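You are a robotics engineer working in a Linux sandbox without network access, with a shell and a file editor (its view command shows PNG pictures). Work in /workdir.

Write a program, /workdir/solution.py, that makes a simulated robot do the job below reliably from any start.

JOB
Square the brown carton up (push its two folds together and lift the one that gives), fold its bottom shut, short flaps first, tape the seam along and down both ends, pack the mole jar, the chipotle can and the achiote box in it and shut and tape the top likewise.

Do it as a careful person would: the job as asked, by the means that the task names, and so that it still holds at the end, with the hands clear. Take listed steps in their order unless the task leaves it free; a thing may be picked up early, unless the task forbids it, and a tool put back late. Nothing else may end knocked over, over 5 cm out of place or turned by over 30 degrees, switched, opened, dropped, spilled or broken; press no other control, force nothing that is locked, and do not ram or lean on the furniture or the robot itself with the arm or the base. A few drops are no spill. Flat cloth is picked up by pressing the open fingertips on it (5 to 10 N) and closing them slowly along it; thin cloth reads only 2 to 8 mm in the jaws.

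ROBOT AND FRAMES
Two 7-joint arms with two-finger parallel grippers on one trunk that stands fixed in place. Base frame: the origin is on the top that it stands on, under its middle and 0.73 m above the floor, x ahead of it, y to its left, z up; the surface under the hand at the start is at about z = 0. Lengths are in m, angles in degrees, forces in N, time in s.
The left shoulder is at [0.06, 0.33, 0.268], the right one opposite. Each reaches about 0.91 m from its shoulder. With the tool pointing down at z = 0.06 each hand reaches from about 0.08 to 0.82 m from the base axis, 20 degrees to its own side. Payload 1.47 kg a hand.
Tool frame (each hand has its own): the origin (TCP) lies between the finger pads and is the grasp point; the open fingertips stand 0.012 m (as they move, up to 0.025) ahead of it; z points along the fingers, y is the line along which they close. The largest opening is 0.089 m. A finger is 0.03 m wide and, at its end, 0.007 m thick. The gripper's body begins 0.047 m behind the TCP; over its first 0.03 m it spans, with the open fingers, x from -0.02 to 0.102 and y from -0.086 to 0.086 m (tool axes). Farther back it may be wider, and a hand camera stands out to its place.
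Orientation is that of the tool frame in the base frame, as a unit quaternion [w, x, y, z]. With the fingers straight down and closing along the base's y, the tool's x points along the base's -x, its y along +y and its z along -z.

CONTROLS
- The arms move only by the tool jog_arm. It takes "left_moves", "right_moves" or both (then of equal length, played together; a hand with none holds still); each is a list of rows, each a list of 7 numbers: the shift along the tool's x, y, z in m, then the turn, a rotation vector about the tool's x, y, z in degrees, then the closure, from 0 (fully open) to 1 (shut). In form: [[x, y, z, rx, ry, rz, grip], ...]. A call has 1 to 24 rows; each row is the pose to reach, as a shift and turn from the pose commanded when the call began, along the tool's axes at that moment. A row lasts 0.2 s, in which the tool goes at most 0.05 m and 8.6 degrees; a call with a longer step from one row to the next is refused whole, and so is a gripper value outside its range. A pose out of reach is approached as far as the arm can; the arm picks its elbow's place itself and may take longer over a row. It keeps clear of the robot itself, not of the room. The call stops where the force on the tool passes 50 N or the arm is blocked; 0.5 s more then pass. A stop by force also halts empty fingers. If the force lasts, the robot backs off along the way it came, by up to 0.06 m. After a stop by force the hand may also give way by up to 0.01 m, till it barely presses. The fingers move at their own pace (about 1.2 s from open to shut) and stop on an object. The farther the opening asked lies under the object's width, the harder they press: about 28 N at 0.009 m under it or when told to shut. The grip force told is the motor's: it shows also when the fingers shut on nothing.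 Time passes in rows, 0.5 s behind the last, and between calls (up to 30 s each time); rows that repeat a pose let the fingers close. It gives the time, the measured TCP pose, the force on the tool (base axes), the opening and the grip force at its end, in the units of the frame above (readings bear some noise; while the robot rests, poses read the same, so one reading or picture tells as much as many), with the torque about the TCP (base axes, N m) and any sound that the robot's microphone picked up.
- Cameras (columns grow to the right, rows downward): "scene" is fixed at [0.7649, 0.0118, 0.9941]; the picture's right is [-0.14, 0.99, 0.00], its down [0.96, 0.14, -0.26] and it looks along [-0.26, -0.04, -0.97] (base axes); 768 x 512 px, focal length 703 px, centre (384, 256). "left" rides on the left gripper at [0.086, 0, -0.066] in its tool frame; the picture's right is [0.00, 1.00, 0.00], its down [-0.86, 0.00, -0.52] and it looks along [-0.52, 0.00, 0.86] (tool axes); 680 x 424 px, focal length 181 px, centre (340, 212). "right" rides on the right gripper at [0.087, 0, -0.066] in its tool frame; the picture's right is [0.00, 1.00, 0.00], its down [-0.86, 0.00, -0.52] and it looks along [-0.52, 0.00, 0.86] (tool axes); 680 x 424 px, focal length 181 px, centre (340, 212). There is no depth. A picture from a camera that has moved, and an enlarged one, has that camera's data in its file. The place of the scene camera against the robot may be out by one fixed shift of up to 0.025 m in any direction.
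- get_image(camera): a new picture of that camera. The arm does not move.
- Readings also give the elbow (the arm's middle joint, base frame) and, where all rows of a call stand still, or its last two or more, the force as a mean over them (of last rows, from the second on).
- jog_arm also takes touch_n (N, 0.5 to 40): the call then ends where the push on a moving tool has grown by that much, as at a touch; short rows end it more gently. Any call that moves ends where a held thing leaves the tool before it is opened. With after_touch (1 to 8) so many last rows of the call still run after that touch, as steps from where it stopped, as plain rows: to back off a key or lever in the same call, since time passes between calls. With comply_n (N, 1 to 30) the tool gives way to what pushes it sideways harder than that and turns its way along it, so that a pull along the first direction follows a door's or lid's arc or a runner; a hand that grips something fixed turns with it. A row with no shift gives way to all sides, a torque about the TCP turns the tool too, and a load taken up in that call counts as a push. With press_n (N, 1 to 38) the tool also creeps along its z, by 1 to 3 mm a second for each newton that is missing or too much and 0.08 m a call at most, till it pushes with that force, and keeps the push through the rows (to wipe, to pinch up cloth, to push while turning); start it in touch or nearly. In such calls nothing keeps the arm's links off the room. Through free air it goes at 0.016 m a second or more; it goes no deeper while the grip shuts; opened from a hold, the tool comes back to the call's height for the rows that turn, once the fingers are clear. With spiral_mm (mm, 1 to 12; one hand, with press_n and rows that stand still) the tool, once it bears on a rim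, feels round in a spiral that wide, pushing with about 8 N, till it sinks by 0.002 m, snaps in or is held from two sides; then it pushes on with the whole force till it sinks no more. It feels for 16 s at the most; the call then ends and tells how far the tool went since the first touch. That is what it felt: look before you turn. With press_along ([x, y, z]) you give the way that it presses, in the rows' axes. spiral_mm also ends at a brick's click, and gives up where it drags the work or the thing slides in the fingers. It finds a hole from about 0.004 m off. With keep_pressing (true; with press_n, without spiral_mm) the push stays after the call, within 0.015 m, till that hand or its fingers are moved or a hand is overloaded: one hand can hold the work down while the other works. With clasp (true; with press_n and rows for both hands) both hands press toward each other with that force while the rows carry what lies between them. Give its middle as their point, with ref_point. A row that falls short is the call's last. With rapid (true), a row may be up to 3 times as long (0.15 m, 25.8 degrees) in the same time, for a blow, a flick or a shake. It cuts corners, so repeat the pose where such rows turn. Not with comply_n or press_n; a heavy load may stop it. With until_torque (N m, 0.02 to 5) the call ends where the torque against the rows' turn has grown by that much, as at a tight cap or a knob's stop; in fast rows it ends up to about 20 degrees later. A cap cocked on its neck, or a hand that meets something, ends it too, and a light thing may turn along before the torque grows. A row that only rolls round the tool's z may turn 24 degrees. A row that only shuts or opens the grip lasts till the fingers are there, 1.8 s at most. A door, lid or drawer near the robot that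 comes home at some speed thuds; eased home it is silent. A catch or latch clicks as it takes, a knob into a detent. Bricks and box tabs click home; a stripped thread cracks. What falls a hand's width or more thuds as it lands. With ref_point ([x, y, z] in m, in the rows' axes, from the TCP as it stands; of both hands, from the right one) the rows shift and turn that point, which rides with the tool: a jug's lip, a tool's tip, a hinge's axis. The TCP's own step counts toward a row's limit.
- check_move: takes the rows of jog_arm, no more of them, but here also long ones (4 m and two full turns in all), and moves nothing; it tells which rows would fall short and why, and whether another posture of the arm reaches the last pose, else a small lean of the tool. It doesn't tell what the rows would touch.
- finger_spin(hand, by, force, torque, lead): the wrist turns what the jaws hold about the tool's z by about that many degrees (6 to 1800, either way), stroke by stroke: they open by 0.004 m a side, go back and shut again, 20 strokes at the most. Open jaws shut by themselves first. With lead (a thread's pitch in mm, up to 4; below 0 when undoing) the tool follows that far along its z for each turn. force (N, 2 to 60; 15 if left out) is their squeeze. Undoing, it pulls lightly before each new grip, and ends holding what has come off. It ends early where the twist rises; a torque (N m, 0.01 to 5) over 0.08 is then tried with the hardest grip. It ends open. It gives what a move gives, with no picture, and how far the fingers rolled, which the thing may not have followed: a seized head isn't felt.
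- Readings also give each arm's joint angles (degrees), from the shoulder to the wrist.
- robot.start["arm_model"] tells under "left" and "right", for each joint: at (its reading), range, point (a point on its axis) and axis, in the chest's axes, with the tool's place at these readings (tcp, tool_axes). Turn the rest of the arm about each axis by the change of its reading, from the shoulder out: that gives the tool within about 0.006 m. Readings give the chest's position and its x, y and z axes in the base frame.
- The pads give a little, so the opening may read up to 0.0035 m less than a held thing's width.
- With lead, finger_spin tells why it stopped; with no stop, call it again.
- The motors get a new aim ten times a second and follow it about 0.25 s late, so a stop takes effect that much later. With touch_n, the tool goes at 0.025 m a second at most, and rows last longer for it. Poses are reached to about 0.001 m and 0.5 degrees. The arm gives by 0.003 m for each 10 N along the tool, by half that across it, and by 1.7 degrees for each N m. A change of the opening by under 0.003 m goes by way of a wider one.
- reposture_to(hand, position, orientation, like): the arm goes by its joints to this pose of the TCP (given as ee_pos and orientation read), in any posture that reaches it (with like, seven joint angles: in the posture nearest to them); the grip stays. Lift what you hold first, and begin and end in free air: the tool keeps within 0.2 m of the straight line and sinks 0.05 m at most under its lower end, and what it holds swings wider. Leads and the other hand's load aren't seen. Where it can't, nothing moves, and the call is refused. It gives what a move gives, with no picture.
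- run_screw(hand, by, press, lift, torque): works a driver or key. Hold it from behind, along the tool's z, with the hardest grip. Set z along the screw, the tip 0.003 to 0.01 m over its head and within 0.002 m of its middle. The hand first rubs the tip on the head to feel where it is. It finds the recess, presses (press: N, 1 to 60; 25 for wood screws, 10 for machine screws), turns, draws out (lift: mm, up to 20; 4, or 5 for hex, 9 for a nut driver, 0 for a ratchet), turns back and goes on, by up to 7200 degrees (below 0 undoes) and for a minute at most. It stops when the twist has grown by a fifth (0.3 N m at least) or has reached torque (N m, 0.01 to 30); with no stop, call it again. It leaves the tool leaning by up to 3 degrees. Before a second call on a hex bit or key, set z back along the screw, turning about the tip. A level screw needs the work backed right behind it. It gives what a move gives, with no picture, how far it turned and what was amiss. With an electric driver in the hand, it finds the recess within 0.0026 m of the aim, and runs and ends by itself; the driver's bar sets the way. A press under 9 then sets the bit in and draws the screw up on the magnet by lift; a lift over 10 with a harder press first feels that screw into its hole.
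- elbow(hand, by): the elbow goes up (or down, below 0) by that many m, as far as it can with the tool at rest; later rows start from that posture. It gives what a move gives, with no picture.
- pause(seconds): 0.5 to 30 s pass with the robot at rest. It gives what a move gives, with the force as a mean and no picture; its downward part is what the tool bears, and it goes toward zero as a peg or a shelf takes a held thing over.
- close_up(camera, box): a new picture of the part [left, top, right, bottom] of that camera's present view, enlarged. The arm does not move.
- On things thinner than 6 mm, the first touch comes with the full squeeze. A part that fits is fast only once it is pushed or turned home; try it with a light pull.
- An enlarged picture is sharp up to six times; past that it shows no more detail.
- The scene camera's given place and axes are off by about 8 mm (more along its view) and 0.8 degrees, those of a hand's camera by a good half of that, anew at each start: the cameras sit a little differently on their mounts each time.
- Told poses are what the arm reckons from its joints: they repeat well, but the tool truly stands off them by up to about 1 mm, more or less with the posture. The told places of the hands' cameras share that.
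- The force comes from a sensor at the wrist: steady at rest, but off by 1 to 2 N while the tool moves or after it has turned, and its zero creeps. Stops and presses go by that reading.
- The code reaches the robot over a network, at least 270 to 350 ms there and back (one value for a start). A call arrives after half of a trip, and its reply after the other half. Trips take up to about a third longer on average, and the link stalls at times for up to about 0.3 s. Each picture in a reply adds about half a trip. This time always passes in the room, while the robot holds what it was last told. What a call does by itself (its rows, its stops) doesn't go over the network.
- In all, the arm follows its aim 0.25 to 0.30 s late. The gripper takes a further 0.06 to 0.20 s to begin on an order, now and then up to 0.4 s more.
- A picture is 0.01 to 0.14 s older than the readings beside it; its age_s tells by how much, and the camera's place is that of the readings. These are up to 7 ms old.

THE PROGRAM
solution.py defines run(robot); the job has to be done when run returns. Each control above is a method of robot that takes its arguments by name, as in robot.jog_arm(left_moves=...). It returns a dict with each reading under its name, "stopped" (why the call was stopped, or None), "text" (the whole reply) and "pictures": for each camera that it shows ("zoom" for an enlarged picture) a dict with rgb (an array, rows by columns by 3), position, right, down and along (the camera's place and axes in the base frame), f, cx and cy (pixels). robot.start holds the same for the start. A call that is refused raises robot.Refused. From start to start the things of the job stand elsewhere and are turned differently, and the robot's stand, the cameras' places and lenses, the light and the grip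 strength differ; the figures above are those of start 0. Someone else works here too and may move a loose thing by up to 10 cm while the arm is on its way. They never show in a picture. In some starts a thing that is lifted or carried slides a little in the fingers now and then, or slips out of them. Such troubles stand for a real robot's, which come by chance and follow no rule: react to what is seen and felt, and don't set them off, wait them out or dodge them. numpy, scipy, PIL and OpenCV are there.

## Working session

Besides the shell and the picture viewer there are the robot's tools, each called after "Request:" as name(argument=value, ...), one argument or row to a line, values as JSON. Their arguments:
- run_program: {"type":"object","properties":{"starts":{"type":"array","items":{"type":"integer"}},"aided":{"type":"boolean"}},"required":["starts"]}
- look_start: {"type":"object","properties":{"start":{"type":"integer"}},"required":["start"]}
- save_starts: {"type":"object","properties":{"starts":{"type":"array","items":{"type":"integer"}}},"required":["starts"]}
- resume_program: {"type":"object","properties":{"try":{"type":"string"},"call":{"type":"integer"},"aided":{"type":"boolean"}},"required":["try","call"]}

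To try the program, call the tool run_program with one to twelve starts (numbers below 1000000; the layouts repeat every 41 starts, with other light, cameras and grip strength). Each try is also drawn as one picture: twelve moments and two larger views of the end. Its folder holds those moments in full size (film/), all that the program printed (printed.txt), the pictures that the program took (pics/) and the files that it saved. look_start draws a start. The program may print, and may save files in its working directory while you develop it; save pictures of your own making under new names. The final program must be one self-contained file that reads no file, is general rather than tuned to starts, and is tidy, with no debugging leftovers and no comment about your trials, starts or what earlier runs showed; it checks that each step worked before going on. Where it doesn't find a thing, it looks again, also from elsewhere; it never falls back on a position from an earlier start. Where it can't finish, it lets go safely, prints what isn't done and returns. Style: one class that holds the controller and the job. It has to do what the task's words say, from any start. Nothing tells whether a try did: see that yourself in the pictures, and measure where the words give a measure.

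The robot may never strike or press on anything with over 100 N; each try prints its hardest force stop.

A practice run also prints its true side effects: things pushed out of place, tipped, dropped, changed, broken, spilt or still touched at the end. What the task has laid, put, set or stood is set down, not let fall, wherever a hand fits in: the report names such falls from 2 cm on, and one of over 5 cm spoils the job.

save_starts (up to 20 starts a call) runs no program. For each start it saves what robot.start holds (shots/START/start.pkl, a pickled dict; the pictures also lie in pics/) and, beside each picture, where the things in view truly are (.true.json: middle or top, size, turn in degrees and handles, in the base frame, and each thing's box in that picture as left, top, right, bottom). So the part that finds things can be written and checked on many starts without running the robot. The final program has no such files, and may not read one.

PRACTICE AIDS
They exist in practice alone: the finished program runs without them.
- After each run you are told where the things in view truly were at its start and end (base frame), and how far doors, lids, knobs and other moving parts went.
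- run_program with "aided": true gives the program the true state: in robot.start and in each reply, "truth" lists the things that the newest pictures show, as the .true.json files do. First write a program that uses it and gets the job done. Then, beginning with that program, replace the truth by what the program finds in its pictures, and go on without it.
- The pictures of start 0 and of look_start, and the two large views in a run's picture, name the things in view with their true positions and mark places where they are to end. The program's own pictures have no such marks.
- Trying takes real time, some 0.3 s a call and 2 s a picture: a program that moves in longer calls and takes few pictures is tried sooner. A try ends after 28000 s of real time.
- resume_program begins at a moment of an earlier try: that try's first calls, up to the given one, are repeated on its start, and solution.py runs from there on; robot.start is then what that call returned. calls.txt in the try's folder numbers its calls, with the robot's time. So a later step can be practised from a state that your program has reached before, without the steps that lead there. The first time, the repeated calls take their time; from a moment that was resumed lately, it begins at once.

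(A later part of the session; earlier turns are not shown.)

```bash
cd /workdir && cat src/c_motion.py
```

```text
class Packer:
    """Drives both arms and does the job."""

    def __init__(self, robot):
        self.robot, self.reply = robot, robot.start
        self.rng = np.random.default_rng(0)
        self.arm = {h: Arm(robot.start["arm_model"][h], np.array(robot.start["chest position"])) for h in HANDS}
        self.aim = {h: (*self.measured(h), 0.0) for h in HANDS}  # commanded place, axes and grip
        self.held = {}  # hand: the name of what it holds
        self.home = {}  # name: the pose that a thing was first taken from, and the hand's pose to set it there
        self.things = {}  # name: obstacle blocks
        self.pose = {}  # name: x, y and heading
        self.form = "flat"  # the carton's shape
        self.upright = False  # whether its top is up
        self.table_end = None  # how far out the carton's middle may stand
        self.taped_at = None  # the carton's heading when the last strip was laid
        self.lie = "tape gun"  # how the gun lies on the table
        self.gun_tilt = 0.0  # how far the gun is tilted in the fingers
        self.failures = 0  # how often the present step has gone wrong
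        self.holding_down = False  # whether the left hand presses on the carton
        self.sounds = []
        self.cameras = {"left": new_camera(1), "right": new_camera(1), "scene": new_camera(0.5)}

    # ------------------------------------------------------------ readings

    def measured(self, hand):
        w, x, y, z = self.reply[hand + "_orientation"]
        return np.array(self.reply[hand + "_ee_pos"]), Rotation.from_quat([x, y, z, w]).as_matrix()

    def joints(self, hand):
        return np.array(self.reply[hand + "_joint angles"])

    def force(self, hand):
        return np.array(self.reply.get(hand + "_mean force", self.reply[hand + "_wrist_force"]))

    def width(self, hand):
        return self.reply[hand + "_gripper_width"]

    def tool_balls(self, hand, grip):
        """Balls round a hand and what it holds, in its tool frame."""
        load = np.reshape(LOADS.get(self.held.get(hand), ()), (-1, 4))
        if hand == "right":
            load[:, :3] = load[:, :3] @ rot(Y, self.gun_tilt).T
        return np.vstack([hand_balls(grip), load])

    def check_held(self):
        for hand, name in self.held.items():
            if self.width(hand) < WIDTHS[name] - 0.008 or self.reply[hand + "_gripper_force"] < 6:
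                self.call("pause", seconds=2)
                if self.width(hand) < WIDTHS[name] - 0.008:
                    del self.held[hand]
                    self.note(name, self.pose[name])
                    raise Trouble(f"the {name} has slipped from the fingers")

    # -------------------------------------------------------------- moving

    def move(self, steps, step=0.04, turn=7.5, **options):
        """Plays steps {hand: (place, axes, grip)} one after the other. Tells whether they ran to their end."""
        rows, last = [], dict(self.aim)
        for goals in steps:
            n = max(steps_between(last[h], goal, step, turn) for h, goal in goals.items())
            rows += [dict(zip(goals, row)) for row in zip(*(between(last[h], goal, n) for h, goal in goals.items()))]
            last.update(goals)
        while rows:
            batch, before = rows[:int(np.ceil(len(rows) / np.ceil(len(rows) / 22)))], dict(self.aim)
            moves = {}
            for h in batch[0]:
                self.guard(h, [row[h] for row in batch])
                p0, R0, _ = self.aim[h]
                moves[h + "_moves"] = [np.r_[R0.T @ (p - p0), rotvec(R0.T @ R), g].tolist() for p, R, g in (r[h] for r in batch)]
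            self.call("jog_arm", **moves, **options)
            self.aim.update(batch[-1])
            stopped = self.reply["stopped"]
            if stopped:
                if "as much as" not in stopped: print("halt", stopped[8:100])  # DEV
                self.settle(before, batch[0])
            self.check_held()
            if stopped:
                row = min(int(re.search(r"row (\d+)", stopped + "row 99")[1]), len(batch))
                return PARTED in stopped and self.move(rows[row - 1:], step, turn, **options)
            rows = rows[len(batch):]
            for h, (place, axes, grip) in batch[-1].items():
                (p, R), give = self.measured(h), norm(self.force(h))
                if norm(place - p) > 0.006 + 0.0012 * give or norm(rotvec(axes.T @ R)) > 3 + 0.4 * give:
                    print("astray", h, place - p, self.joints(h), self.reply["text"].split("time:")[0])  # DEV
                    self.aim[h], stopped = (p, R, grip), True
            if stopped:
                return False
        return True

    def call(self, control, **arguments):
        self.reply = getattr(self.robot, control)(**arguments)
        self.sounds += (self.reply.get("heard") or "").replace(",", " ").split()

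    def settle(self, before, moving):
        """After a stop both hands stay where they are; the left one takes up its push on the carton again."""
        self.aim = {h: (*self.measured(h), self.aim[h][2]) for h in HANDS}
        if self.holding_down and "left" not in moving:
            self.move([{"left": before["left"]}])

    def go(self, hand, *poses, **options):
        return self.move([{hand: pose} for pose in poses], **options)

    def shift(self, hand, by, **options):
        return self.go(hand, moved(self.aim[hand], by), **options)

    def grip(self, hand, closure):
        return self.go(hand, moved(self.aim[hand], 0, closure))

    def press(self, hand, way, newtons, rest, give, most):
        """Edges along a way till the push, over the force at rest, is as asked. give: metres for each newton."""
        gone = 0.0
        for _ in range(12):
            missing = newtons + (self.force(hand) - rest) @ way
            if abs(missing) < 0.3 + 0.08 * newtons:
                return True
            by = float(np.clip(missing * give, -0.008, min(0.008, most - gone)))
            gone += by
            if abs(by) < 1e-4 or not self.shift(hand, by * way, step=0.004):
                break
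        return abs(missing) < 0.4 * newtons

    # ------------------------------------------------------------ planning

    def blocks(self, but=()):
        return [b for name, blocks in self.things.items() if name not in but for b in blocks]

    def body(self, hand, q, grip):
        """Centres and radii of the balls round an arm, its hand and its load."""
        arm, tool = self.arm[hand], self.tool_balls(hand, grip)
        p, R = arm.pose(q)
        return (np.concatenate([arm.balls(q), p[:, None] + tool[:, :3] @ np.swapaxes(R, 1, 2)], 1),
                np.r_[arm.radii, tool[:, 3]])

    def standing(self, hand):
        centres, radii = self.body(hand, self.joints(hand)[None], self.aim[hand][2])
        return centres[0], radii

    def hand_gap(self, hand, path, but=(), avoid=None):
        """How near a hand and its load come to the things, and to the balls to avoid, along a path."""
        path = densify(path)
        tools = [self.tool_balls(hand, grip) for _, _, grip in path]
        centres = np.array([p + tool[:, :3] @ R.T for (p, R, _), tool in zip(path, tools)])
        gap = gap_to_blocks(centres, tools[0][:, 3], self.blocks(but)).min()
        return gap if avoid is None else min(gap, gap_to_balls(centres, tools[0][:, 3], *avoid).min() - 0.01)

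    def follow(self, hand, q, path, avoid=None):
        """Tracks a path from each posture. Gives their marks (above 0: it can be done) and their tracks."""
        arm, tracks, worst, haste = self.arm[hand], [], np.zeros(len(q)), np.zeros(len(q))
        for p, R, _ in densify(path):
            new, error = arm.solve(q, p, R, 3)
            worst, haste = np.maximum(worst, error / 0.004), np.maximum(haste, np.abs(new - q).max(1))
            tracks.append(new)
            q = new
        tracks = np.stack(tracks, 1)
        balls = arm.balls(tracks.reshape(-1, 7))
        gap = gap_to_blocks(balls, arm.radii, self.blocks())
        if avoid is not None:
            gap = np.minimum(gap, gap_to_balls(balls, arm.radii, *avoid) - 0.01)
        gap, slack = gap.reshape(len(q), -1).min(1), arm.slack(tracks).min(1)
        mark = np.minimum.reduce([(gap - 0.005) / 0.05, (slack - 3) / 25, (45 - haste) / 28]).clip(None, 1)
        return np.where(worst > 1, np.minimum(mark, 0) - np.log(np.maximum(worst, 1)), mark), tracks

    def explain(self, hand, track):  # DEV
        if track is None: return print(hand, "no posture")  # DEV
        arm = self.arm[hand]; G = {n: gap_to_blocks(arm.balls(track)[:, :, None], arm.radii[:, None], b).min(0) for n, b in self.things.items()}  # DEV
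        n = min(G, key=lambda n: G[n].min())  # DEV
        print(hand, n, "gap %.3f ball %d slack %.0f haste %.0f" % (G[n].min(), G[n].argmin(), arm.slack(track).min(), np.abs(np.diff(track, axis=0)).max(initial=0)), track[arm.slack(track).argmin()].round())  # DEV
    def guard(self, hand, rows):
        """Refuses rows that would run the arm into something."""
        arm = self.arm[hand]
        track = self.follow(hand, self.joints(hand)[None], [self.aim[hand]] + rows[::-3][::-1])[1][0]
        gaps = gap_to_blocks(arm.balls(track), arm.radii, self.blocks())
        if gaps.min() < min(0, gaps[0] - 0.005):
            self.explain(hand, track)  # DEV
            raise Trouble(f"the {hand} arm would hit something")

    def plan(self, hand, path, avoid=None, tries=160):
        """The best posture to begin a path in: its mark and its track."""
        now = self.joints(hand)
        q = self.arm[hand].postures(path[0][0], path[0][1], now, self.rng, tries)
        if not len(q):
            return -9.0, None
        marks, tracks = self.follow(hand, q, path, avoid)
        elbow = self.arm[hand].balls(q)[:, 6, 2]
        far = 0.0004 * (1 + 2 * self.failures) * norm(q - now)
        best = np.argmax(np.minimum(marks, 0.3 + 0.25 * marks) - far + 0.6 * elbow - np.abs(q) @ AWKWARD - (marks < 0))
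        return marks[best], tracks[best]

    def route(self, hand, goal, margin=0.03):
        """Postures by which an arm gets to a goal through free air, with this margin or, failing that, a smaller one."""
        arm, grip, start = self.arm[hand], self.aim[hand][2], self.joints(hand)
        blocks, other, own = self.blocks(), self.standing(OTHER[hand]), len(ARM_BALLS)

        def gaps(q):
            centres, radii = self.body(hand, q, grip)
            foot = [block(arm.points[0] - 0.15 * UP, np.eye(3), (0.11, 0.11, 0.3))]
            return np.minimum.reduce([gap_to_blocks(centres, radii, blocks), gap_to_balls(centres, radii, *other) - 0.01,
                                      gap_to_blocks(centres[:, own - 4:], radii[own - 4:], foot),
                                      gap_to_balls(centres[:, own - 3:], radii[own - 3:], centres[:, :7], radii[:7]),
                                      gap_to_balls(centres[:, own + 1:], radii[own + 1:], centres[:, 7:12], radii[7:12]) + 0.01])

        ends = gaps(np.array([start, goal])) - 0.003

        def free(a, b):
            q = np.linspace(a, b, int(np.abs(b - a).max() / 3) + 2)
            need = np.minimum(margin, np.minimum(ends[0] + 0.0005 * norm(q - start), ends[1] + 0.0005 * norm(q - goal)))
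            return (gaps(q) >= need).all()

        def chain(tree, k):
            return [] if k < 0 else chain(tree, tree[k][1]) + [tree[k][0]]

        if free(start, goal):
            return [goal]
        trees = [(start, -1)], [(goal, -1)]
        for tree in trees:  # straight up is the likeliest way out
            p, R = arm.pose(tree[0][0][None])
            for rise in (0.06, 0.13, 0.22):
                q = arm.solve(tree[-1][0][None], p[0] + rise * UP, R[0], 8)[0][0]
                if q[3] > 35 and free(tree[-1][0], q):
                    tree.append((q, len(tree) - 1))
        pairs = [(i, j) for i in range(len(trees[0])) for j in range(len(trees[1]))]
        for attempt in range(int(4.5 / margin)):
            for i, j in pairs:
                if free(trees[0][i][0], trees[1][j][0]):
                    way, short = chain(trees[0], i) + chain(trees[1], j)[::-1], []
                    while len(way) > 1:
                        way = way[next(k for k in range(len(way) - 1, 0, -1) if k == 1 or free(way[0], way[k])):]
                        short.append(way[0])
                    return short
            side, pairs = attempt % 2, []
            target = start + (goal - start) * self.rng.random() + self.rng.normal(0, 20 + attempt / 25, 7)
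            target = np.clip(target, arm.range[0] + 8, arm.range[1] - 8)
            k = int(np.argmin([norm(q - target) for q, _ in trees[side]]))
            origin = trees[side][k][0]
            q = origin + (target - origin) * min(1, self.rng.uniform(20, 90) / norm(target - origin))
            if q[3] > 35 and free(origin, q):
                trees[side].append((q, k))
                mate = int(np.argmin([norm(w - q) for w, _ in trees[1 - side]]))
                pairs = [(mate, len(trees[1]) - 1) if side else (len(trees[0]) - 1, mate)]
        if margin > 0.005:
            return self.route(hand, goal, margin / 2)
        print("route", start.round(), goal.round(), ends, len(trees[0]), len(trees[1]))  # DEV
        raise Trouble(f"there is no free way for the {hand} arm")

    def swing(self, hand, q, depth=0):
        """Goes to a posture along the straight line between the joint angles."""
        way = np.linspace(self.joints(hand), q, 15)
        p, R = self.arm[hand].pose(way)
        bulge = norm(p - np.linspace(p[0], p[-1], 15)).max()
        short = np.ptp(way, axis=0).max() < (45 if hand in self.held else 100)
        if depth >= 3 or (short and bulge < 0.12 and p[:, 2].min() > min(p[0, 2], p[-1, 2]) - 0.03):
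            try:
                before = dict(self.aim)
                self.call("reposture_to", hand=hand, position=p[-1].tolist(), like=q.tolist(),
                          orientation=np.roll(Rotation.from_matrix(R[-1]).as_quat(), 1).tolist())
                self.aim[hand], stopped = (*self.measured(hand), self.aim[hand][2]), self.reply["stopped"]
                if np.abs(q - self.joints(hand)).max() > 8 or stopped: print("swing", hand, q.round(), self.joints(hand), stopped)  # DEV
                if stopped:
                    self.settle(before, [hand])
                self.check_held()
                if not stopped:
                    return
                if PARTED not in stopped or depth > 4:
                    raise Trouble(f"the {hand} arm was stopped on its way")
            except self.robot.Refused as refusal:
                print("refused", hand, depth, q.round(), refusal)  # DEV
                if depth >= 3:
                    if not self.go(hand, *[(a, b, self.aim[hand][2]) for a, b in zip(p[2::3], R[2::3])]):
                        raise Trouble(f"the {hand} arm cannot get on")
                    return
        self.swing(hand, (self.joints(hand) + q) / 2, depth + 1)
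        self.swing(hand, q, depth + 1)

    def glide(self, hand, path):
        """Takes a load to the start of a path along straight lines. Tells whether the arm can go that way."""
        now, goal, other = self.aim[hand], path[0], self.standing(OTHER[hand])
        high = [moved(w, (max(now[0][2], goal[0][2]) - w[0][2]) * UP) for w in (now, *between(now, goal, 2))]
        for lead in ([now, goal], [now, high[1], goal], [now, *high, goal]):
            if self.hand_gap(hand, lead, avoid=other) > 0.008 and self.follow(hand, self.joints(hand)[None], lead + path, other)[0][0] > 0.25:
                return self.go(hand, *lead[1:], step=0.025, turn=6)
        print("no glide", hand)  # DEV
        return False

    def reach(self, steps):
        """Brings the hands to the first of the steps, in postures that suit all of them."""
        goals = {}
        for hand in steps[0]:
            if hand in self.held and self.glide(hand, [step[hand] for step in steps]):
                return
            avoid = None if OTHER[hand] in steps[0] else self.standing(OTHER[hand])
            mark, track = self.plan(hand, [step[hand] for step in steps], avoid)
            if mark < 0.4: print("reach", round(mark, 2), end=" "); self.explain(hand, track)  # DEV
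            if mark < -0.1:
                raise Trouble(f"the {hand} arm has no room to work")
            goals[hand] = track[0]

        def room(hand):
            return gap_to_balls(*self.body(hand, goals[hand][None], 0), *self.standing(OTHER[hand]))[0]

        for hand in sorted(goals, key=room, reverse=True):
            for q in self.route(hand, goals[hand]):
                self.swing(hand, q)
        self.move(steps[:1])

    def choose(self, way, options, but=("carton", "table"), best=-np.inf, first=None):
        """The first option whose way leaves hands and arms enough room, or else the one that leaves most, and its mark.

        With first, the hands' room counts in only so many steps."""
        choice = None
        for option in options:
            steps = way(option)
            paths = {hand: [step[hand] for step in steps] for hand in steps[0]}
            mark = min(self.hand_gap(hand, path[:first], but) for hand, path in paths.items()) / 0.02
            for hand, path in paths.items():
                if mark > best:
                    mark = min(mark, self.plan(hand, path, tries=40)[0])
            if mark > best:
                best, choice = mark, option
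            if best > ROOMY:
                break
        return choice, best
```

```bash
cd /workdir && cat src/d_find.py src/f_pack.py
```

```text
    # ------------------------------------------------------------- finding

    def views(self, pictures):
        balls = [np.concatenate(part) for part in zip(*(self.standing(h) for h in HANDS))]
        return [View(picture, self.cameras[name], *balls) for name, picture in pictures.items()]

    def look(self, cameras=("scene", "left", "right")):
        return self.views({name: self.robot.get_image(camera=name)["pictures"][name] for name in cameras})

    def size(self):
        return np.ptp(SHAPES[self.form][0][0].reshape(-1, 3), axis=0)

    def outline(self, name):
        """Prisms that hold a thing."""
        if name == "tape gun":
            parts = slab(0.14, 0.03, 0, 0.048), slab(0.106, 0.12, 0, 0.058, HUB - 0.007 * Y), slab(0.08, 0.07, 0, 0.056, (0.21, -0.012, 0))
            return [as_it_lies(part, self.lie) for part in parts]
        if name == "leaflet":
            return [slab(0.01, 0.42, 0, 0.3) @ LEAFLET_LEAN.T]
        if name in GOODS:
            return [slab(*GOODS[name][:2], 0, GOODS[name][2] + CARD)]
        if name == "carton" and self.form == "open":
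            return SHAPES["open"][0][0]
        length, width, height = (0.3, 0.15, 0.014) if name == "tray" else self.size()
        return [slab(length, width, 0, height)]

    def note(self, name, pose):
        """Records where a thing is, also as an obstacle."""
        self.pose[name], self.things[name] = np.array(pose, float), []
        for prism in self.outline(name):
            corners = placed(prism, pose)
            R = frame(placed(prism[1, 0], pose[:3]) - placed(prism[0, 0], pose[:3]), corners[0, 0] - corners[0, 1])
            self.things[name].append(block(corners.mean((0, 1)), R, np.ptp(corners.reshape(-1, 3) @ R, axis=0)))

    def hide(self, views, name):
        for view in views:
            for prism in self.outline(name):
                view.hide(placed(prism * (1.03, 1.03, 1), self.pose[name]))

    def spy(self, views, name, *ranges):
        """Looks for a thing in the views and records it. Tells whether it is there."""
        found = []
        for form in {"carton": [self.form], "tape gun": LIES}.get(name, [name]):
            pose = search(views, SHAPES[form], *ranges)
            self.report(name, pose, quality(views, SHAPES[form], pose))  # DEV
            if quality(views, SHAPES[form], pose) > LEAST_QUALITY.get(name if name == "carton" else form, 0.15):
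                found.append((likeness(views, SHAPES[form], pose[None])[0], form, pose))
                if form == name:
                    break
        if not found:
            return False
        _, form, pose = max(found)
        if name == "tape gun":
            self.lie = form
        self.note(name, pose)
        return True

    def spy_near(self, views, name, reach, pose):
        if name == "carton":
            bulk = [block((*pose[:2], self.size()[2] / 2), rot(UP, pose[2]), self.size())]
            for view in views:  # from close by, a flap that stands a little askew would count for too much
                view.trust *= np.clip(gap_to_blocks(view.place[None], 0, bulk) / 0.35, 0.05, 1) ** 2
            slant = [(-30, 90, 15)] if self.form == "lying tube" else []
            return self.spy(views, name, *around(pose, reach, 0.04, 24 if reach < 0.2 else 84, 12), *slant)
        if name == "tape gun":
            hub = search(views, [(drum(0.037, 0.053, 0.055), "some red", 1)], *around(placed(HUB, pose), reach + 0.05, 0.025))
            return self.spy(views, name, *around((*hub[:2], pose[2]), 0.14, 0.02, 180, 10))
        return self.spy(views, name, *around(pose, reach, 0.02, 60 * (name == "achiote box"), 60))

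    def find(self, name, cameras=("scene", "left", "right")):
        """Looks for a thing near its last place and, if it is not there, all round from above."""
        for reach in (0.12, 0.4):
            views = self.look(cameras)
            for other in self.pose if name != "carton" else ():
                if other == "carton" or reach > 0.2 and other not in (name, "tray"):
                    self.hide(views, other)
            if self.spy_near(views, name, reach, self.pose[name]):
                return views
            if reach < 0.2:
                self.stand_back()
                cameras = self.cameras
        raise Trouble(f"the {name} is not to be seen as it should be")

    def near_side(self):
        """How near to the robot a hand can stay, clear of the leaflet."""
        return max(0.5, self.pose["leaflet"][0] + 0.15) if "leaflet" in self.pose else 0.55

    def stand_back(self):
        """Takes the free hands up to where their cameras overlook the table: after each failure to other places."""
        apart, rise = ((0.24, 0), (0.34, 0.04), (0.16, 0.07))[self.failures % 3]
        height, ahead = (0.24, 0) if self.form == "flat" and not self.failures else (0.33 + rise, 0.5)
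        free = [h for h in HANDS if h not in self.held and not (self.holding_down and h == "left")]
        if free:
            self.reach([{h: (vec(self.near_side(), -0.08 + apart * SIDE[h], height), frame(ahead * X - UP, X), 0.0) for h in free}])

    def fence(self):
        """Keeps the arms from what may stand beside and behind the things on the table."""
        sides = [middle[1] + s * np.abs(R[1]) @ half for name, blocks in self.things.items()
                 if name in ("tape gun", "tray") for middle, R, half in blocks for s in (-1, 1)]
        right, left = min([-0.6] + [y - 0.09 for y in sides]), max([0.46] + [y + 0.02 for y in sides])
        self.things["table"] = [block((0.4, 0, -0.05), np.eye(3), (2, 2, 0.1))]
        self.things["room"] = [block((0.3, right - 0.1, 0.5), np.eye(3), (2, 0.2, 2)),
                               block((0.3, left + 0.5, 0.07), np.eye(3), (1.4, 1, 0.2)),
                               block((0.3, left + 0.56, 0.1), np.eye(3), (1.4, 1, 0.28)),
                               block((0, 0, 0.5), np.eye(3), (0.08, 0.08, 1)),
                               block((-0.3, 0, 0.5), np.eye(3), (0.2, 3, 2))]

    def spy_flat(self, views):
        """Finds the flat carton and learns from it how each camera shows colours."""
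        for view in views:
            table = view.sample(mesh((0.3, 0.7, 0.02), (-0.55, 0.4, 0.02), 0))
            if np.isfinite(table).any():
                view.camera.brown[:2] += np.nanpercentile(table, 40, 0)[:2] + (0.19, 0.24)
        if not self.spy(views, "carton", (0.3, 0.8, 0.03), (-0.4, 0.4, 0.03), (6, 180, 12)):
            return False
        for view in views:
            card = view.sample(placed(mesh((-0.17, 0.17, 0.02), (-0.1, 0.1, 0.02), 0.01), self.pose["carton"]))
            if np.isfinite(card).mean() > 0.2:
                view.camera.brown += np.nanmedian(card, 0)
        return True

    def survey(self):
        """Finds everything on the table, from two sides, and calibrates the cameras on the flat carton."""
        board = (0.2, 0.55, 0.03), (-0.3, 0.3, 0.033), (-48, 49, 12)
        pictures = {name: self.robot.get_image(camera=name)["pictures"][name] for name in self.cameras} \
            if self.things else self.robot.start["pictures"]
        first, views = self.views(pictures), self.views(pictures)
        if self.spy_flat(views):
            self.hide(views, "carton")
        self.spy(views, "leaflet", *board)
        self.fence()
        self.stand_back()
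        views = self.look()
        if not self.spy_flat(views):
            raise Trouble("the flat carton is not to be seen")
        pose = calibrate(views + [v for v in first if v.camera.trust == 1], self.pose["carton"])
        # The slot between the upper flaps lies toward the fold that stays on the table.
        slots = [np.nansum([np.nanmean(np.min(view.sample(placed(mesh((s - 0.012, s + 0.0121, 0.002), (-0.095, 0.1, 0.19), 0.012), pose))
                                              .reshape(2, -1, 3)[..., 2], 1)) for view in views])
                 for s in ((SHORT - LONG) / 2, (LONG - SHORT) / 2)]
        self.note("carton", pose + (0, 0, 180 * (slots[1] < slots[0] - 0.3)))
        self.report("carton", self.pose["carton"], slots[0] - slots[1])  # DEV
        self.table_end = pose[0] + 0.04
        self.hide(views, "carton")
        if self.spy(views, "leaflet", *board):
            self.hide(views, "leaflet")
        else:
            raise Trouble("the leaflet is not to be seen")
        for name, beside in (("tape gun", None), ("achiote box", None), ("chipotle can", "achiote box"), ("mole jar", "chipotle can")):
            if not (beside and self.spy_near(views, name, 0.16, self.pose[beside]) or self.spy_near(views, name, 0.56, vec(0.45, 0, 180))):
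                raise Trouble(f"the {name} is not to be seen")
            self.hide(views, name)
        self.spy(views, "tray", *around(np.median([self.pose[name] for name in GOODS], 0), 0.04, 0.008, 88, 4))
        self.fence()

    def approach(self, name, way, options=(None,), cameras=("scene", "left", "right")):
        """Brings the hands to the start of way(pose, option) and looks again. Gives the steps and the option that suits."""
        for _ in range(4):
            was = self.pose[name]
            option = self.choose(partial(way, was), options(was) if callable(options) else options,
                                 (name, "table", "tray" * (name in GOODS)), first=2 if name in GOODS else None)[0]
            self.reach(way(was, option))
            start = dict(self.aim)
            self.find(name, cameras)
            steps = way(self.pose[name], option)
            if all(steps_between(start[h], steps[0][h], 0.03, 12) == 1 and self.aim[h] is start[h] for h in steps[0]):
                self.move(steps[:1])
                return steps, option
        raise Trouble(f"the {name} does not stay in its place")

    def off_leaflet(self, pose, margin=0.015):
        """The carton's pose, moved out as far as it takes to keep its foot off the leaflet."""
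        foot, out, _ = axes_of(self.pose["leaflet"])
        short = margin - ((placed(slab(*self.size()[:2], 0, 0), pose) - foot) @ out).min()
        return pose + max(short, 0) * out

    def rim(self, pose):
        """Points round the carton's foot."""
        corners = slab(*self.size()[:2], 0.006, 0)[0]
        return placed(np.concatenate([np.linspace(a, b, 16) for a, b in zip(corners, np.roll(corners, 1, 0))]), pose)

    def crowding(self, pose):
        """By how much the carton would stand too near to other things or too far out."""
        return max(pose[0] - self.table_end, 0) + sum(
            max(room - gap_to_blocks(self.rim(pose), 0, self.things.get(name, [])), 0)
            for name, room in (("tape gun", 0.09), ("tray", 0.04), *((name, 0.1) for name in GOODS)))

    def best_place(self, headings, *needs):
        """A pose for the carton in which the hands have room for each (way, options) that is needed."""
        now, places = self.pose["carton"], []
        for (rank, turn), y, margin in product(enumerate(headings), np.arange(-0.21, 0.1, 0.03), (0.015, 0.04, 0.075, 0.11)):
            pose = self.off_leaflet(vec(0.43 + margin, y, now[2] + wrap(turn - now[2], 180)), margin)
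            far = max(norm(pose[:2] - arm.points[0, :2]) for arm in self.arm.values())
            places.append((abs(far - 0.58) + 0.2 * abs(pose[1]) + 0.012 * rank + 3 * self.crowding(pose), pose))
        places = [pose for _, pose in sorted(places, key=lambda p: p[0])]
        stay = self.form != "lying tube" and min(abs(wrap(turn - now[2], 180)) for turn in headings) < 6
        best, choice = -np.inf, None
        for pose in [now] * int(stay) + places[:8] + places[8:60:3]:
            self.note("carton", pose)
            mark = np.inf
            for way, options in needs:
                if mark > best:
                    mark = min(mark, self.choose(partial(way, pose), options, best=best)[1])
            if mark > best:
                best, choice = mark, pose
            if best > ROOMY - 0.1:
                break
        self.note("carton", now)
        if best < 0.4: print("place", round(best, 2), choice)  # DEV
        return choice
    # ------------------------------------------------------------- packing

    @staticmethod
    def goods_grasp(name, point, out, play, lean=None, roll=0):
        """The left hand at a thing that stands at a point, with its camera toward out and its fingers this much wider."""
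        height, offset, usual = GRASPS[name]
        lean = usual if lean is None else lean
        return (point + offset * out + (height + 0.02 * abs(sin(roll))) * UP, rot(out, roll) @ frame(-UP * cos(lean) - out * sin(lean), out),
                1 - (WIDTHS[name] + play) / OPENING if play else 1.0)

    @staticmethod
    def berth(name, pose):
        """Where a thing is to stand, and the side for the hand's camera.

        The three stand in a row across the middle, where the short flaps pass them when they are creased."""
        middle, along, across = axes_of(pose, left=True)
        side = {"mole jar": 1, "chipotle can": -1}.get(name)
        return (middle + 0.054 * side * across, -side * across) if side else (middle + 0.009 * along, -along)

    def pick(self, name):
        def way(pose, option):
            roll, onward, turn = option
            grasp = self.goods_grasp(name, vec(*pose[:2], 0), rot(UP, turn + pose[2] * boxy) @ X, 0.024, roll=roll)
            return [grasp] + onward * [moved(grasp, 0.215 * UP), *(step["left"] for step in self.stow_way(name, self.pose["carton"]))]

        boxy, toward = name == "achiote box", heading(self.berth(name, self.pose["carton"])[1])
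        turns = (0, 180) if boxy else [toward + turn for turn in sorted(range(-180, 180, 20), key=abs)]
        self.take("left", name, way, list(product((0, 14, -14) if boxy else (0,), (1, 0), turns)))
        self.shift("left", 0.1 * UP, step=0.015)

    def stow_way(self, name, pose, _=None, play=0):
        """The way down into the carton. The box ends short of its berth, where the fingers have room beside it."""
        point, out = self.berth(name, pose)
        lean = GRASPS[name][2]
        track = (0.215, 0.018, 15 * (name == "mole jar")), (0.125, 0.014, 2), (0.085, 0.014, 2), (0.068, 0.003, lean), (0.026, 0, lean)
        if name == "achiote box":
            track = (0.215, -0.039, lean), (0.03, -0.039, lean)
        return [{"left": self.goods_grasp(name, point + off * out + rise * UP, out, play, tilt)} for rise, off, tilt in track]

    def leave_berth(self, name):
        """Lets go of a thing and takes the hand out of the carton."""
        steps = self.stow_way(name, self.pose["carton"], play=0.009)[::-1]
        print("set", self.aim["left"][0] - steps[0]["left"][0], self.force("left"))  # DEV
        self.held.pop("left", None)
        self.grip("left", steps[0]["left"][2])
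        self.move(steps, step=0.015, turn=4)
        self.go("left", moved(self.aim["left"], 0.02 * UP, 0.0))

    def seen_inside(self, name):
        """How far from its berth a thing's top is seen in the carton."""
        views, top = self.find("carton")[1:2], SHAPES[name][-1:]
        point, out = self.berth(name, self.pose["carton"])
        if name == "achiote box":
            views[0].hide(drum(0.032, 0.07, 0.074, self.berth("mole jar", self.pose["carton"])[0]))
        pose = search(views, top, *around((*point[:2], heading(out)), 0.09 if self.failures else 0.045, 0.015))
        self.report(name, pose, quality(views, top, pose)); print("berth", pose[:2] - point[:2])  # DEV
        if quality(views, top, pose) < 0.45:
            raise Trouble(f"the {name} is not to be seen in the carton")
        return vec(*pose[:2], 0) - point

    def nudge(self, name, off):
        """Grips a thing where it stands in the carton and slides it to its berth: the box in short hops."""
        hops = int(np.ceil(norm(off) / 0.021)) if name == "achiote box" else 1
        steps = self.stow_way(name, self.pose["carton"] + off / hops, play=0.012)
        low = moved(steps[-1]["left"], -0.024 * UP)
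        for step in steps:
            self.come_down(step)
        for _ in range(hops):
            self.grip("left", low[2])
            self.come_down({"left": low})
            self.grip("left", 1.0)
            self.shift("left", 0.002 * UP - off / hops, step=0.004, touch_n=6)
        self.leave_berth(name)

    def stow(self, name):
        self.set_for(PACKING, *((partial(self.stow_way, other), [None]) for other in GOODS if other in self.pose))
        self.pick(name)
        steps = self.approach("carton", partial(self.stow_way, name))[0]
        if not self.move(steps[1:], step=0.008, turn=3, touch_n=4):
            self.show("blocked")  # DEV
            raise Trouble(f"the {name} does not go in")
        if self.shift("left", -0.036 * UP, step=0.002, touch_n=4):
            raise Trouble(f"the {name} does not reach the bottom")
        self.leave_berth(name)

    def pack(self, name):
        """Puts a thing in the carton, unless it has fallen into it, and sees that it stands in its berth."""
        if name in self.pose and (not self.failures or self.attempt(f"find the {name} on the table", partial(self.find, name))):
            self.stow(name)
        else:
            self.reach(self.stow_way(name, self.pose["carton"], play=0.03)[:1])
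        for _ in range(4):
            off = self.seen_inside(name)
            self.things.pop(name, None)
            self.pose.pop(name, None)
            if norm(off) < 0.009:
                return
            self.nudge(name, off)
        raise Trouble(f"the {name} does not stay in its place in the carton")

    # ------------------------------------------------------------- the job

    def steps(self):
        def shut(side):
            return [(f"set the carton straight to shut its {side}", self.face_the_gun),
                    (f"fold the short {side} flaps", self.fold_short_flaps), (f"fold the long {side} flaps", self.fold_long_flaps),
                    (f"tape the first half of the {side} seam", self.tape_half), ("turn the carton round", self.turn_round),
                    (f"tape the second half of the {side} seam", self.tape_half)]

        return [("find the things", self.survey), ("square the carton", self.square), ("stand it bottom up", partial(self.tip_over, 0, "tube")),
                *shut("bottom"), ("lay it on its side", partial(self.tip_over, 1, "lying")), ("stand it upright", partial(self.tip_over, 2, "open")),
                *((f"pack the {name}", partial(self.pack, name)) for name in GOODS), *shut("top"), ("take the hands away", self.stand_back)]

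    def back_off(self, for_good=False):
        """Lifts the hands off the work and puts back what they hold."""
        if "carton" in self.pose:
            self.note("carton", self.pose["carton"])
        self.holding_down &= not for_good
        for hand in HANDS[self.holding_down:]:
            for _ in range(4):
                if self.hand_gap(hand, [self.aim[hand]], ("leaflet", "room")) < 0.02:
                    self.shift(hand, 0.05 * UP, step=0.01, touch_n=15)
        for hand in list(self.held):
            self.put_back(hand)

    def attempt(self, text, *actions):
        """Tells whether the actions have worked."""
        try:
            for action in actions:
                action()
        except (Trouble, self.robot.Refused) as trouble:
            print(f"Trying to {text}: {trouble}.")
            self.trouble(text, trouble)  # DEV
            return False
        return True

    def do_job(self):
        steps = self.steps()
        for number, (text, step) in enumerate(steps):
            if not self.begin(number, text): continue  # DEV
            for self.failures in range(TRIES):
                if self.attempt(text, step):
                    break
                self.attempt("back off", partial(self.back_off, self.failures == TRIES - 1))
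            else:
                self.attempt("take the hands away", self.stand_back)
                print("Not done: " + "; ".join(text for text, _ in steps[number:]) + ".")
                return
        print("The carton is packed, and taped shut at the bottom and the top.")


def run(robot):
    Packer(robot).do_job()
```

```bash
cd /workdir && sed -n 1,290p src/e_job.py
```

```text
    # ------------------------------------------------------------ handling

    def come_down(self, step, newtons=4):
        if not self.move([step], step=0.01, turn=3, touch_n=newtons):
            raise Trouble("a hand has come down on something")

    def squeeze(self):
        """How hard the hands press toward each other."""
        return (self.force("left") - self.force("right")) @ unit(self.aim["left"][0] - self.aim["right"][0]) / 2

    def take(self, hand, name, way, options=(None,)):
        """Grips a thing and gives the option that suits.

        way(pose, option) gives the grasp and the poses that the arm should be able to go on to."""
        def steps(pose, option):
            path = way(pose, option)
            return [{hand: w} for w in (moved(path[0], 0.09 * UP), *path)]

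        (_, low, *_), option = self.approach(name, steps, options, ("scene", hand))
        if not self.move([low], step=0.01, touch_n=4):
            if norm(self.aim[hand][0] - low[hand][0]) > 0.008:
                raise Trouble(f"the fingers do not get round the {name}")
            self.shift(hand, 0.007 * UP)
        self.grip(hand, 1.0)
        if not -0.006 < self.width(hand) - WIDTHS[name] < 0.008:
            self.grip(hand, low[hand][2])
            raise Trouble(f"the fingers have missed the {name}")
        home = self.home.get(name, [self.pose[name]])[0]
        self.home[name] = home, way(home, option)[0]
        self.held[hand] = name
        del self.things[name]
        return option

    def release(self, hand, pose, grip):
        """Lets go of a thing that now has this pose, and lifts the hand off it."""
        name = self.held.pop(hand)
        self.grip(hand, grip)
        self.shift(hand, 0.1 * UP)
        self.note(name, pose)

    def set_down(self, hand, pose, low):
        """Sets what a hand holds down in a pose, for which the hand's own is low."""
        self.reach([{hand: moved(low, rise * UP, 1.0)} for rise in (0.1, 0)])
        self.go(hand, moved(low, 0.06 * UP, 1.0), step=0.02)
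        self.go(hand, moved(low, 0, 1.0), step=0.005, touch_n=8)
        self.release(hand, pose, low[2])

    def put_back(self, hand):
        """Sets what a hand holds down where it was first taken from."""
        name = self.held[hand]
        self.set_down(hand, *self.home[name])
        del self.home[name]

    # ------------------------------------------------------------ squaring

    def fold_step(self, pose, angle, gap=0.0, rise=0.0, sink=0.0):
        """Both hands at the two folds of a carton that lies on a long wall with this pose and stands open by this angle.

        Each has an edge of a fingertip in the groove of its fold, or stands a gap off it."""
        middle, along, _ = axes_of(pose)
        lifter = "left" if along[1] > 0 else "right"
        lean = np.interp(angle, (60, 88), (7, 26))
        low = middle - (LONG / 2 + gap + CARD * sin(angle)) * along + (0.03 * sin(lean) + rise) * UP
        high = middle + (LONG / 2 + SHORT * cos(angle) + gap) * along + (CARD + SHORT * sin(angle) + rise - sink) * UP
        half, tip = fingertip(0.75)
        R = frame(-UP * cos(22) - along * sin(22), np.cross(along, UP) * SIDE[lifter])
        return {lifter: (high - R @ vec(0, -SIDE[lifter] * half, tip), R, 0.75), OTHER[lifter]: poke(low, -along, lean, edge=-0.015)}

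    @staticmethod
    def lower_wall(pose):
        """The pose of the wall on which a flat or half-open carton lies, and how far it stands open."""
        angle = 90 - pose[3] if len(pose) > 3 else 2.0
        return vec(*placed(-SHORT / 2 * cos(angle) * X, pose[:3])[:2], pose[2]), angle

    def make_room(self):
        """Slides the flat carton aside if the fingers have no room at its folds."""
        def room(pose):
            step = self.fold_step(*self.lower_wall(pose), gap=0.012)
            return min(gap_to_blocks(self.rim(pose), 0, self.blocks(("carton", "table"))),
                       *(self.hand_gap(h, [step[h]], ("carton", "table")) for h in HANDS))

        def way(pose, goal):
            touch = [poke(placed(vec(-0.02, 0, 0.014), p), axes_of(p)[2], 0, 0.0) for p in (pose, goal)]
            return [{"right": w} for w in (moved(touch[0], 0.14 * UP), moved(touch[0], 0.008 * UP), touch[1])]

        now = self.pose["carton"]
        print("room", room(now))  # DEV
        if room(now) > 0.004:
            return
        changes = [vec(x, y, turn) for x in (-0.04, -0.02, 0, 0.02) for y in np.arange(-0.075, 0.08, 0.015) for turn in range(-16, 17, 8)]
        goal = now + max(changes, key=lambda c: min(room(now + c), 0.014) - 0.08 * norm(c * (1, 1, 0.004)))
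        print("drag", goal - now, room(goal))  # DEV
        steps = self.approach("carton", way, [goal])[0]
        self.move(steps[1:2])
        self.press("right", -UP, 7, self.force("right"), 0.0005, 0.02)
        self.go("right", moved(steps[2]["right"], (self.aim["right"][0] - steps[2]["right"][0]) * UP), step=0.008, turn=2)
        self.shift("right", 0.08 * UP)
        self.note("carton", goal)

    def raising(self, pose, end):
        """Steps that come down at the folds and open the carton till it lies square with the pose end."""
        wall, start = self.lower_wall(pose)
        steps = [self.fold_step(wall, start, 0.012, 0.13), self.fold_step(wall, start, 0.012, 0.002)]
        for share in np.linspace(0.05, 1, 14):
            angle = start + (88 - start) * share
            steps.append(self.fold_step(wall + (end - wall) * share ** 2, angle, np.interp(angle, (8, 45, 88), (-0.014, -0.004, 0.0))))
        return steps

    def raise_walls(self):
        """Pushes the two folds together and lifts the one that gives, till the carton lies square."""
        form, self.form = self.form, "lying tube"
        end = self.best_place(TIPPING, *self.clasp_needs(partial(self.tipping, *self.tips()[0])))
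        self.form = form
        self.note("carton", self.pose["carton"])
        steps = self.approach("carton", self.raising, [end])[0]
        wall, start = self.lower_wall(self.pose["carton"])
        self.move([self.fold_step(wall, start, 0.012, 0.025)])
        self.come_down(steps[1], 5)
        rest = self.squeeze()
        self.move([self.fold_step(wall, start, -0.007)], step=0.004)
        if start < 10:
            if self.squeeze() - rest < 3:
                raise Trouble("the fingers have missed the folds")
            self.move([self.fold_step(wall, 7, -0.014), self.fold_step(wall, 7, -0.02 - 0.003 * self.failures)], step=0.003)
            self.show("pushed")  # DEV
        del self.things["carton"]
        if not (self.move(steps[3:9], step=0.012, touch_n=12) and self.move(steps[9:], step=0.012)):
            self.move([self.fold_step(wall, start, -0.007), steps[1]], step=0.012)
            raise Trouble("the fold does not give")
        self.form = "lying tube"
        self.note("carton", (*end, 0))
        self.show("up")  # DEV

    def crease_folds(self, overbend):
        """Bends the lying carton past square by its upper fold, so that it springs back to square."""
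        wall = self.pose["carton"][:3]
        lifter, stay = self.fold_step(wall, 90)

        def bent(angle):
            return self.fold_step(wall, angle, (CARD - 0.005 * cos(angle)) / sin(angle), sink=np.interp(angle, (90, 125), (0.009, 0.006)))[lifter]

        self.go(lifter, bent(90), step=0.002)
        self.show("press")  # DEV
        out, inward = -axes_of(wall)[1], min(self.near_side() - self.aim[stay][0][0], 0) * X
        if not self.go(stay, poke(self.aim[stay][0] + 0.08 * UP + 0.06 * out + 0.7 * inward, out, 16),
                       poke(self.aim[stay][0] + 0.22 * UP + 0.11 * out + inward, out, 8)):
            raise Trouble("a hand does not get out of the way")
        self.go(lifter, *map(bent, np.linspace(90, overbend, 8)), step=0.012)
        self.call("pause", seconds=10)
        self.show("bent")  # DEV
        self.go(lifter, *map(bent, np.linspace(overbend, 90, 8)), step=0.012)
        self.show("back")  # DEV
        self.shift(lifter, 0.05 * UP + 0.02 * axes_of(wall)[1], step=0.01)

    def square(self):
        if self.failures:
            self.form = "lying tube"
            self.find("carton")
            if self.pose["carton"][3] > 81:
                self.form = "flat"
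                self.note("carton", self.pose["carton"][:3])
        if self.form == "flat":
            self.make_room()
        self.raise_walls()
        self.crease_folds(145 + 2 * self.failures)
        self.find("carton")
        if abs(self.pose["carton"][3]) > 9:
            raise Trouble("the carton does not stay square")

    # ------------------------------------------------- turning with two hands

    @staticmethod
    def clasp_way(course, hand, pose, style):
        """One hand's steps to come down beside the carton, clasp it, take it along a course and let go.

        course(pose) gives its track of (middle, heading, roll), the half of its length and the tool's least lean."""
        track, half, lean = course(pose)

        def step(point, turn, roll, gap, rise=0.0):
            along = rot(UP, turn) @ X
            return {hand: poke(point + SIDE[hand] * (half + gap) * along + rise * UP, SIDE[hand] * along,
                               lean + style[1], 0.5, rot(along, -roll - style[0]), -0.015)}

        return ([step(*track[0], 0.03, 0.05), step(*track[0], 0.016)] + [step(*w, -0.008) for w in track]
                + [step(*track[-1], 0.02), step(*track[-1], 0.035, 0.05)])

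    def clasp_needs(self, course):
        return [(partial(self.clasp_way, course, hand), STYLES) for hand in HANDS]

    def carry(self, course, form, goal):
        """Clasps the carton between both hands and takes it along a course, at whose end it has this form and pose."""
        def way(pose, styles):
            return [{**left, **right} for left, right in zip(*(self.clasp_way(course, h, pose, s) for h, s in zip(HANDS, styles)))]

        def options(pose):
            return [[self.choose(partial(one, pose), styles)[0] for one, styles in self.clasp_needs(course)]]

        steps, option = self.approach("carton", way, options)
        self.come_down(steps[1])
        rest = self.squeeze()
        try:
            self.move(steps[2:3], step=0.005)
            print("clasp", option, round(self.squeeze() - rest, 1))  # DEV
            if self.squeeze() - rest < 3:
                raise Trouble("the hands have missed the carton")
            del self.things["carton"]
            there = self.move(steps[3:-3], step=0.02, turn=5)
            if not there and steps_between(self.aim["left"], steps[-3]["left"], 0.02, 5) > 3:
                self.move([{h: moved(self.aim[h], -0.005 * UP) for h in HANDS}], step=0.002)
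                raise Trouble("the carton was stopped on its way")
            self.form = form
            self.note("carton", goal)
            self.move(steps[-3:-2], step=0.002)
            self.show("carried %.1f" % (self.squeeze() - rest))  # DEV
        finally:
            apart = unit((self.aim["left"][0] - self.aim["right"][0]) * (1, 1, 0))
            self.move([{h: moved(self.aim[h], 0.028 * SIDE[h] * apart) for h in HANDS}], step=0.008)
            self.move([{h: moved(self.aim[h], 0.015 * SIDE[h] * apart + 0.05 * UP) for h in HANDS}])

    def tips(self):
        """The three quarter turns: which way round, the carton's half depth and height before, and where it is clasped."""
        return ((np.sign(sin(self.pose["carton"][2])), TUBE, FLANK, (0, 0.006)),
                (-1, FLANK, TALL / 2, (0, 0.035)), (-1, TALL / 2, FLANK, (-0.024, 0)))

    @staticmethod
    def tipping(way_round, depth, height, hold, pose):
        """The course of a quarter turn about the carton's length: its far side goes up if way_round is 1, down if it is -1.

        hold is where the hands clasp its ends: away from the robot and up, from their middle."""
        (middle, along, across), track = axes_of(pose, left=True), []
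        for share, rise in ((0, 0), *((s, 0.008) for s in np.linspace(0, 1, 10)), (1, 0.001)):
            angle = 90 * share * way_round
            point = middle + (height * cos(angle) + depth * abs(sin(angle)) + rise) * UP
            track.append((point + rot(along, -angle) @ (hold[0] * across + hold[1] * UP), heading(along), angle - 45 * way_round))
        return track, END, 29 + abs(sum(pose[3:]))

    def tip_over(self, number, form):
        if self.form != form:
            if number:
                self.set_for(TIPPING, *(need for tip in self.tips()[number:] for need in self.clasp_needs(partial(self.tipping, *tip))))
            self.carry(partial(self.tipping, *self.tips()[number]), form, self.pose["carton"][:3])
        self.upright = number == 2
        self.find("carton")

    def swivel(self, goal):
        """Turns and shifts the carton on the table to this pose, in as many holds as it takes."""
        height, lean = {"tube": (0.15, 28), "low": (0.075, 16), "lying": (0.14, 16), "open": (0.075, 28), "tall": (0.155, 16)}[self.form]

        def course(skew, end, pose):
            track = [(self.off_leaflet(pose + (end - pose) * share, 0.012) if share else pose, rise)
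                     for share, rise in ((0, 0), *((s, 0.005) for s in np.linspace(0, 1, 9)), (1, 0))]
            return [(vec(*p[:2], height + rise), p[2] + skew, 0) for p, rise in track], self.size()[int(abs(wrap(skew, 180)) > 45)] / 2, lean

        for _ in range(6):
            now = self.pose["carton"]
            lead = np.clip(goal[2] - now[2], -16, 16) / 2
            skew = 90 + wrap(now[2] - 90 + lead, 90) - lead - now[2]  # from the seam to the line between the hands
            last, end, best = abs(goal[2] + skew - 90) < 50, self.off_leaflet(goal), -np.inf
            for x, aside in product((goal[0], 0.5), (0, 0.04, -0.04)) if not last else ():
                stop = self.off_leaflet(vec(x, goal[1] + aside, 90 + 45 * np.sign(lead) - skew))
                needs = self.clasp_needs(partial(course, skew, stop))
                mark = min(self.choose(partial(way, now), styles, best=best)[1] for way, styles in needs)
                if mark > best and (not aside or gap_to_blocks(self.rim(stop), 0, self.blocks(("carton", "table", "leaflet"))) > 0.025):
                    best, end = mark, stop
                if best > 0.3:
                    break
            self.carry(partial(course, skew, end), self.form, end)
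            if last:
                return
        raise Trouble("the carton does not turn")

    def set_for(self, headings, *needs, near=None):
        """Moves the carton, if need be, to where the hands have room for what is needed; near picks which way round."""
        goal = self.best_place(headings, *needs).copy()
        if near is not None:
            goal[2] += 180 * round((near - goal[2]) / 180)
        if (goal != self.pose["carton"]).any():
            self.swivel(goal)

    # ------------------------------------------------------------- folding

    def deck(self):
        """The height of the side that is being shut."""
        return LOW if self.upright else TALL

    def short_flap_way(self, start, end, radius, pose, roll):
        middle, along, across = axes_of(pose, left=True)

        def step(angle, off=0.0, rise=0.0):
```

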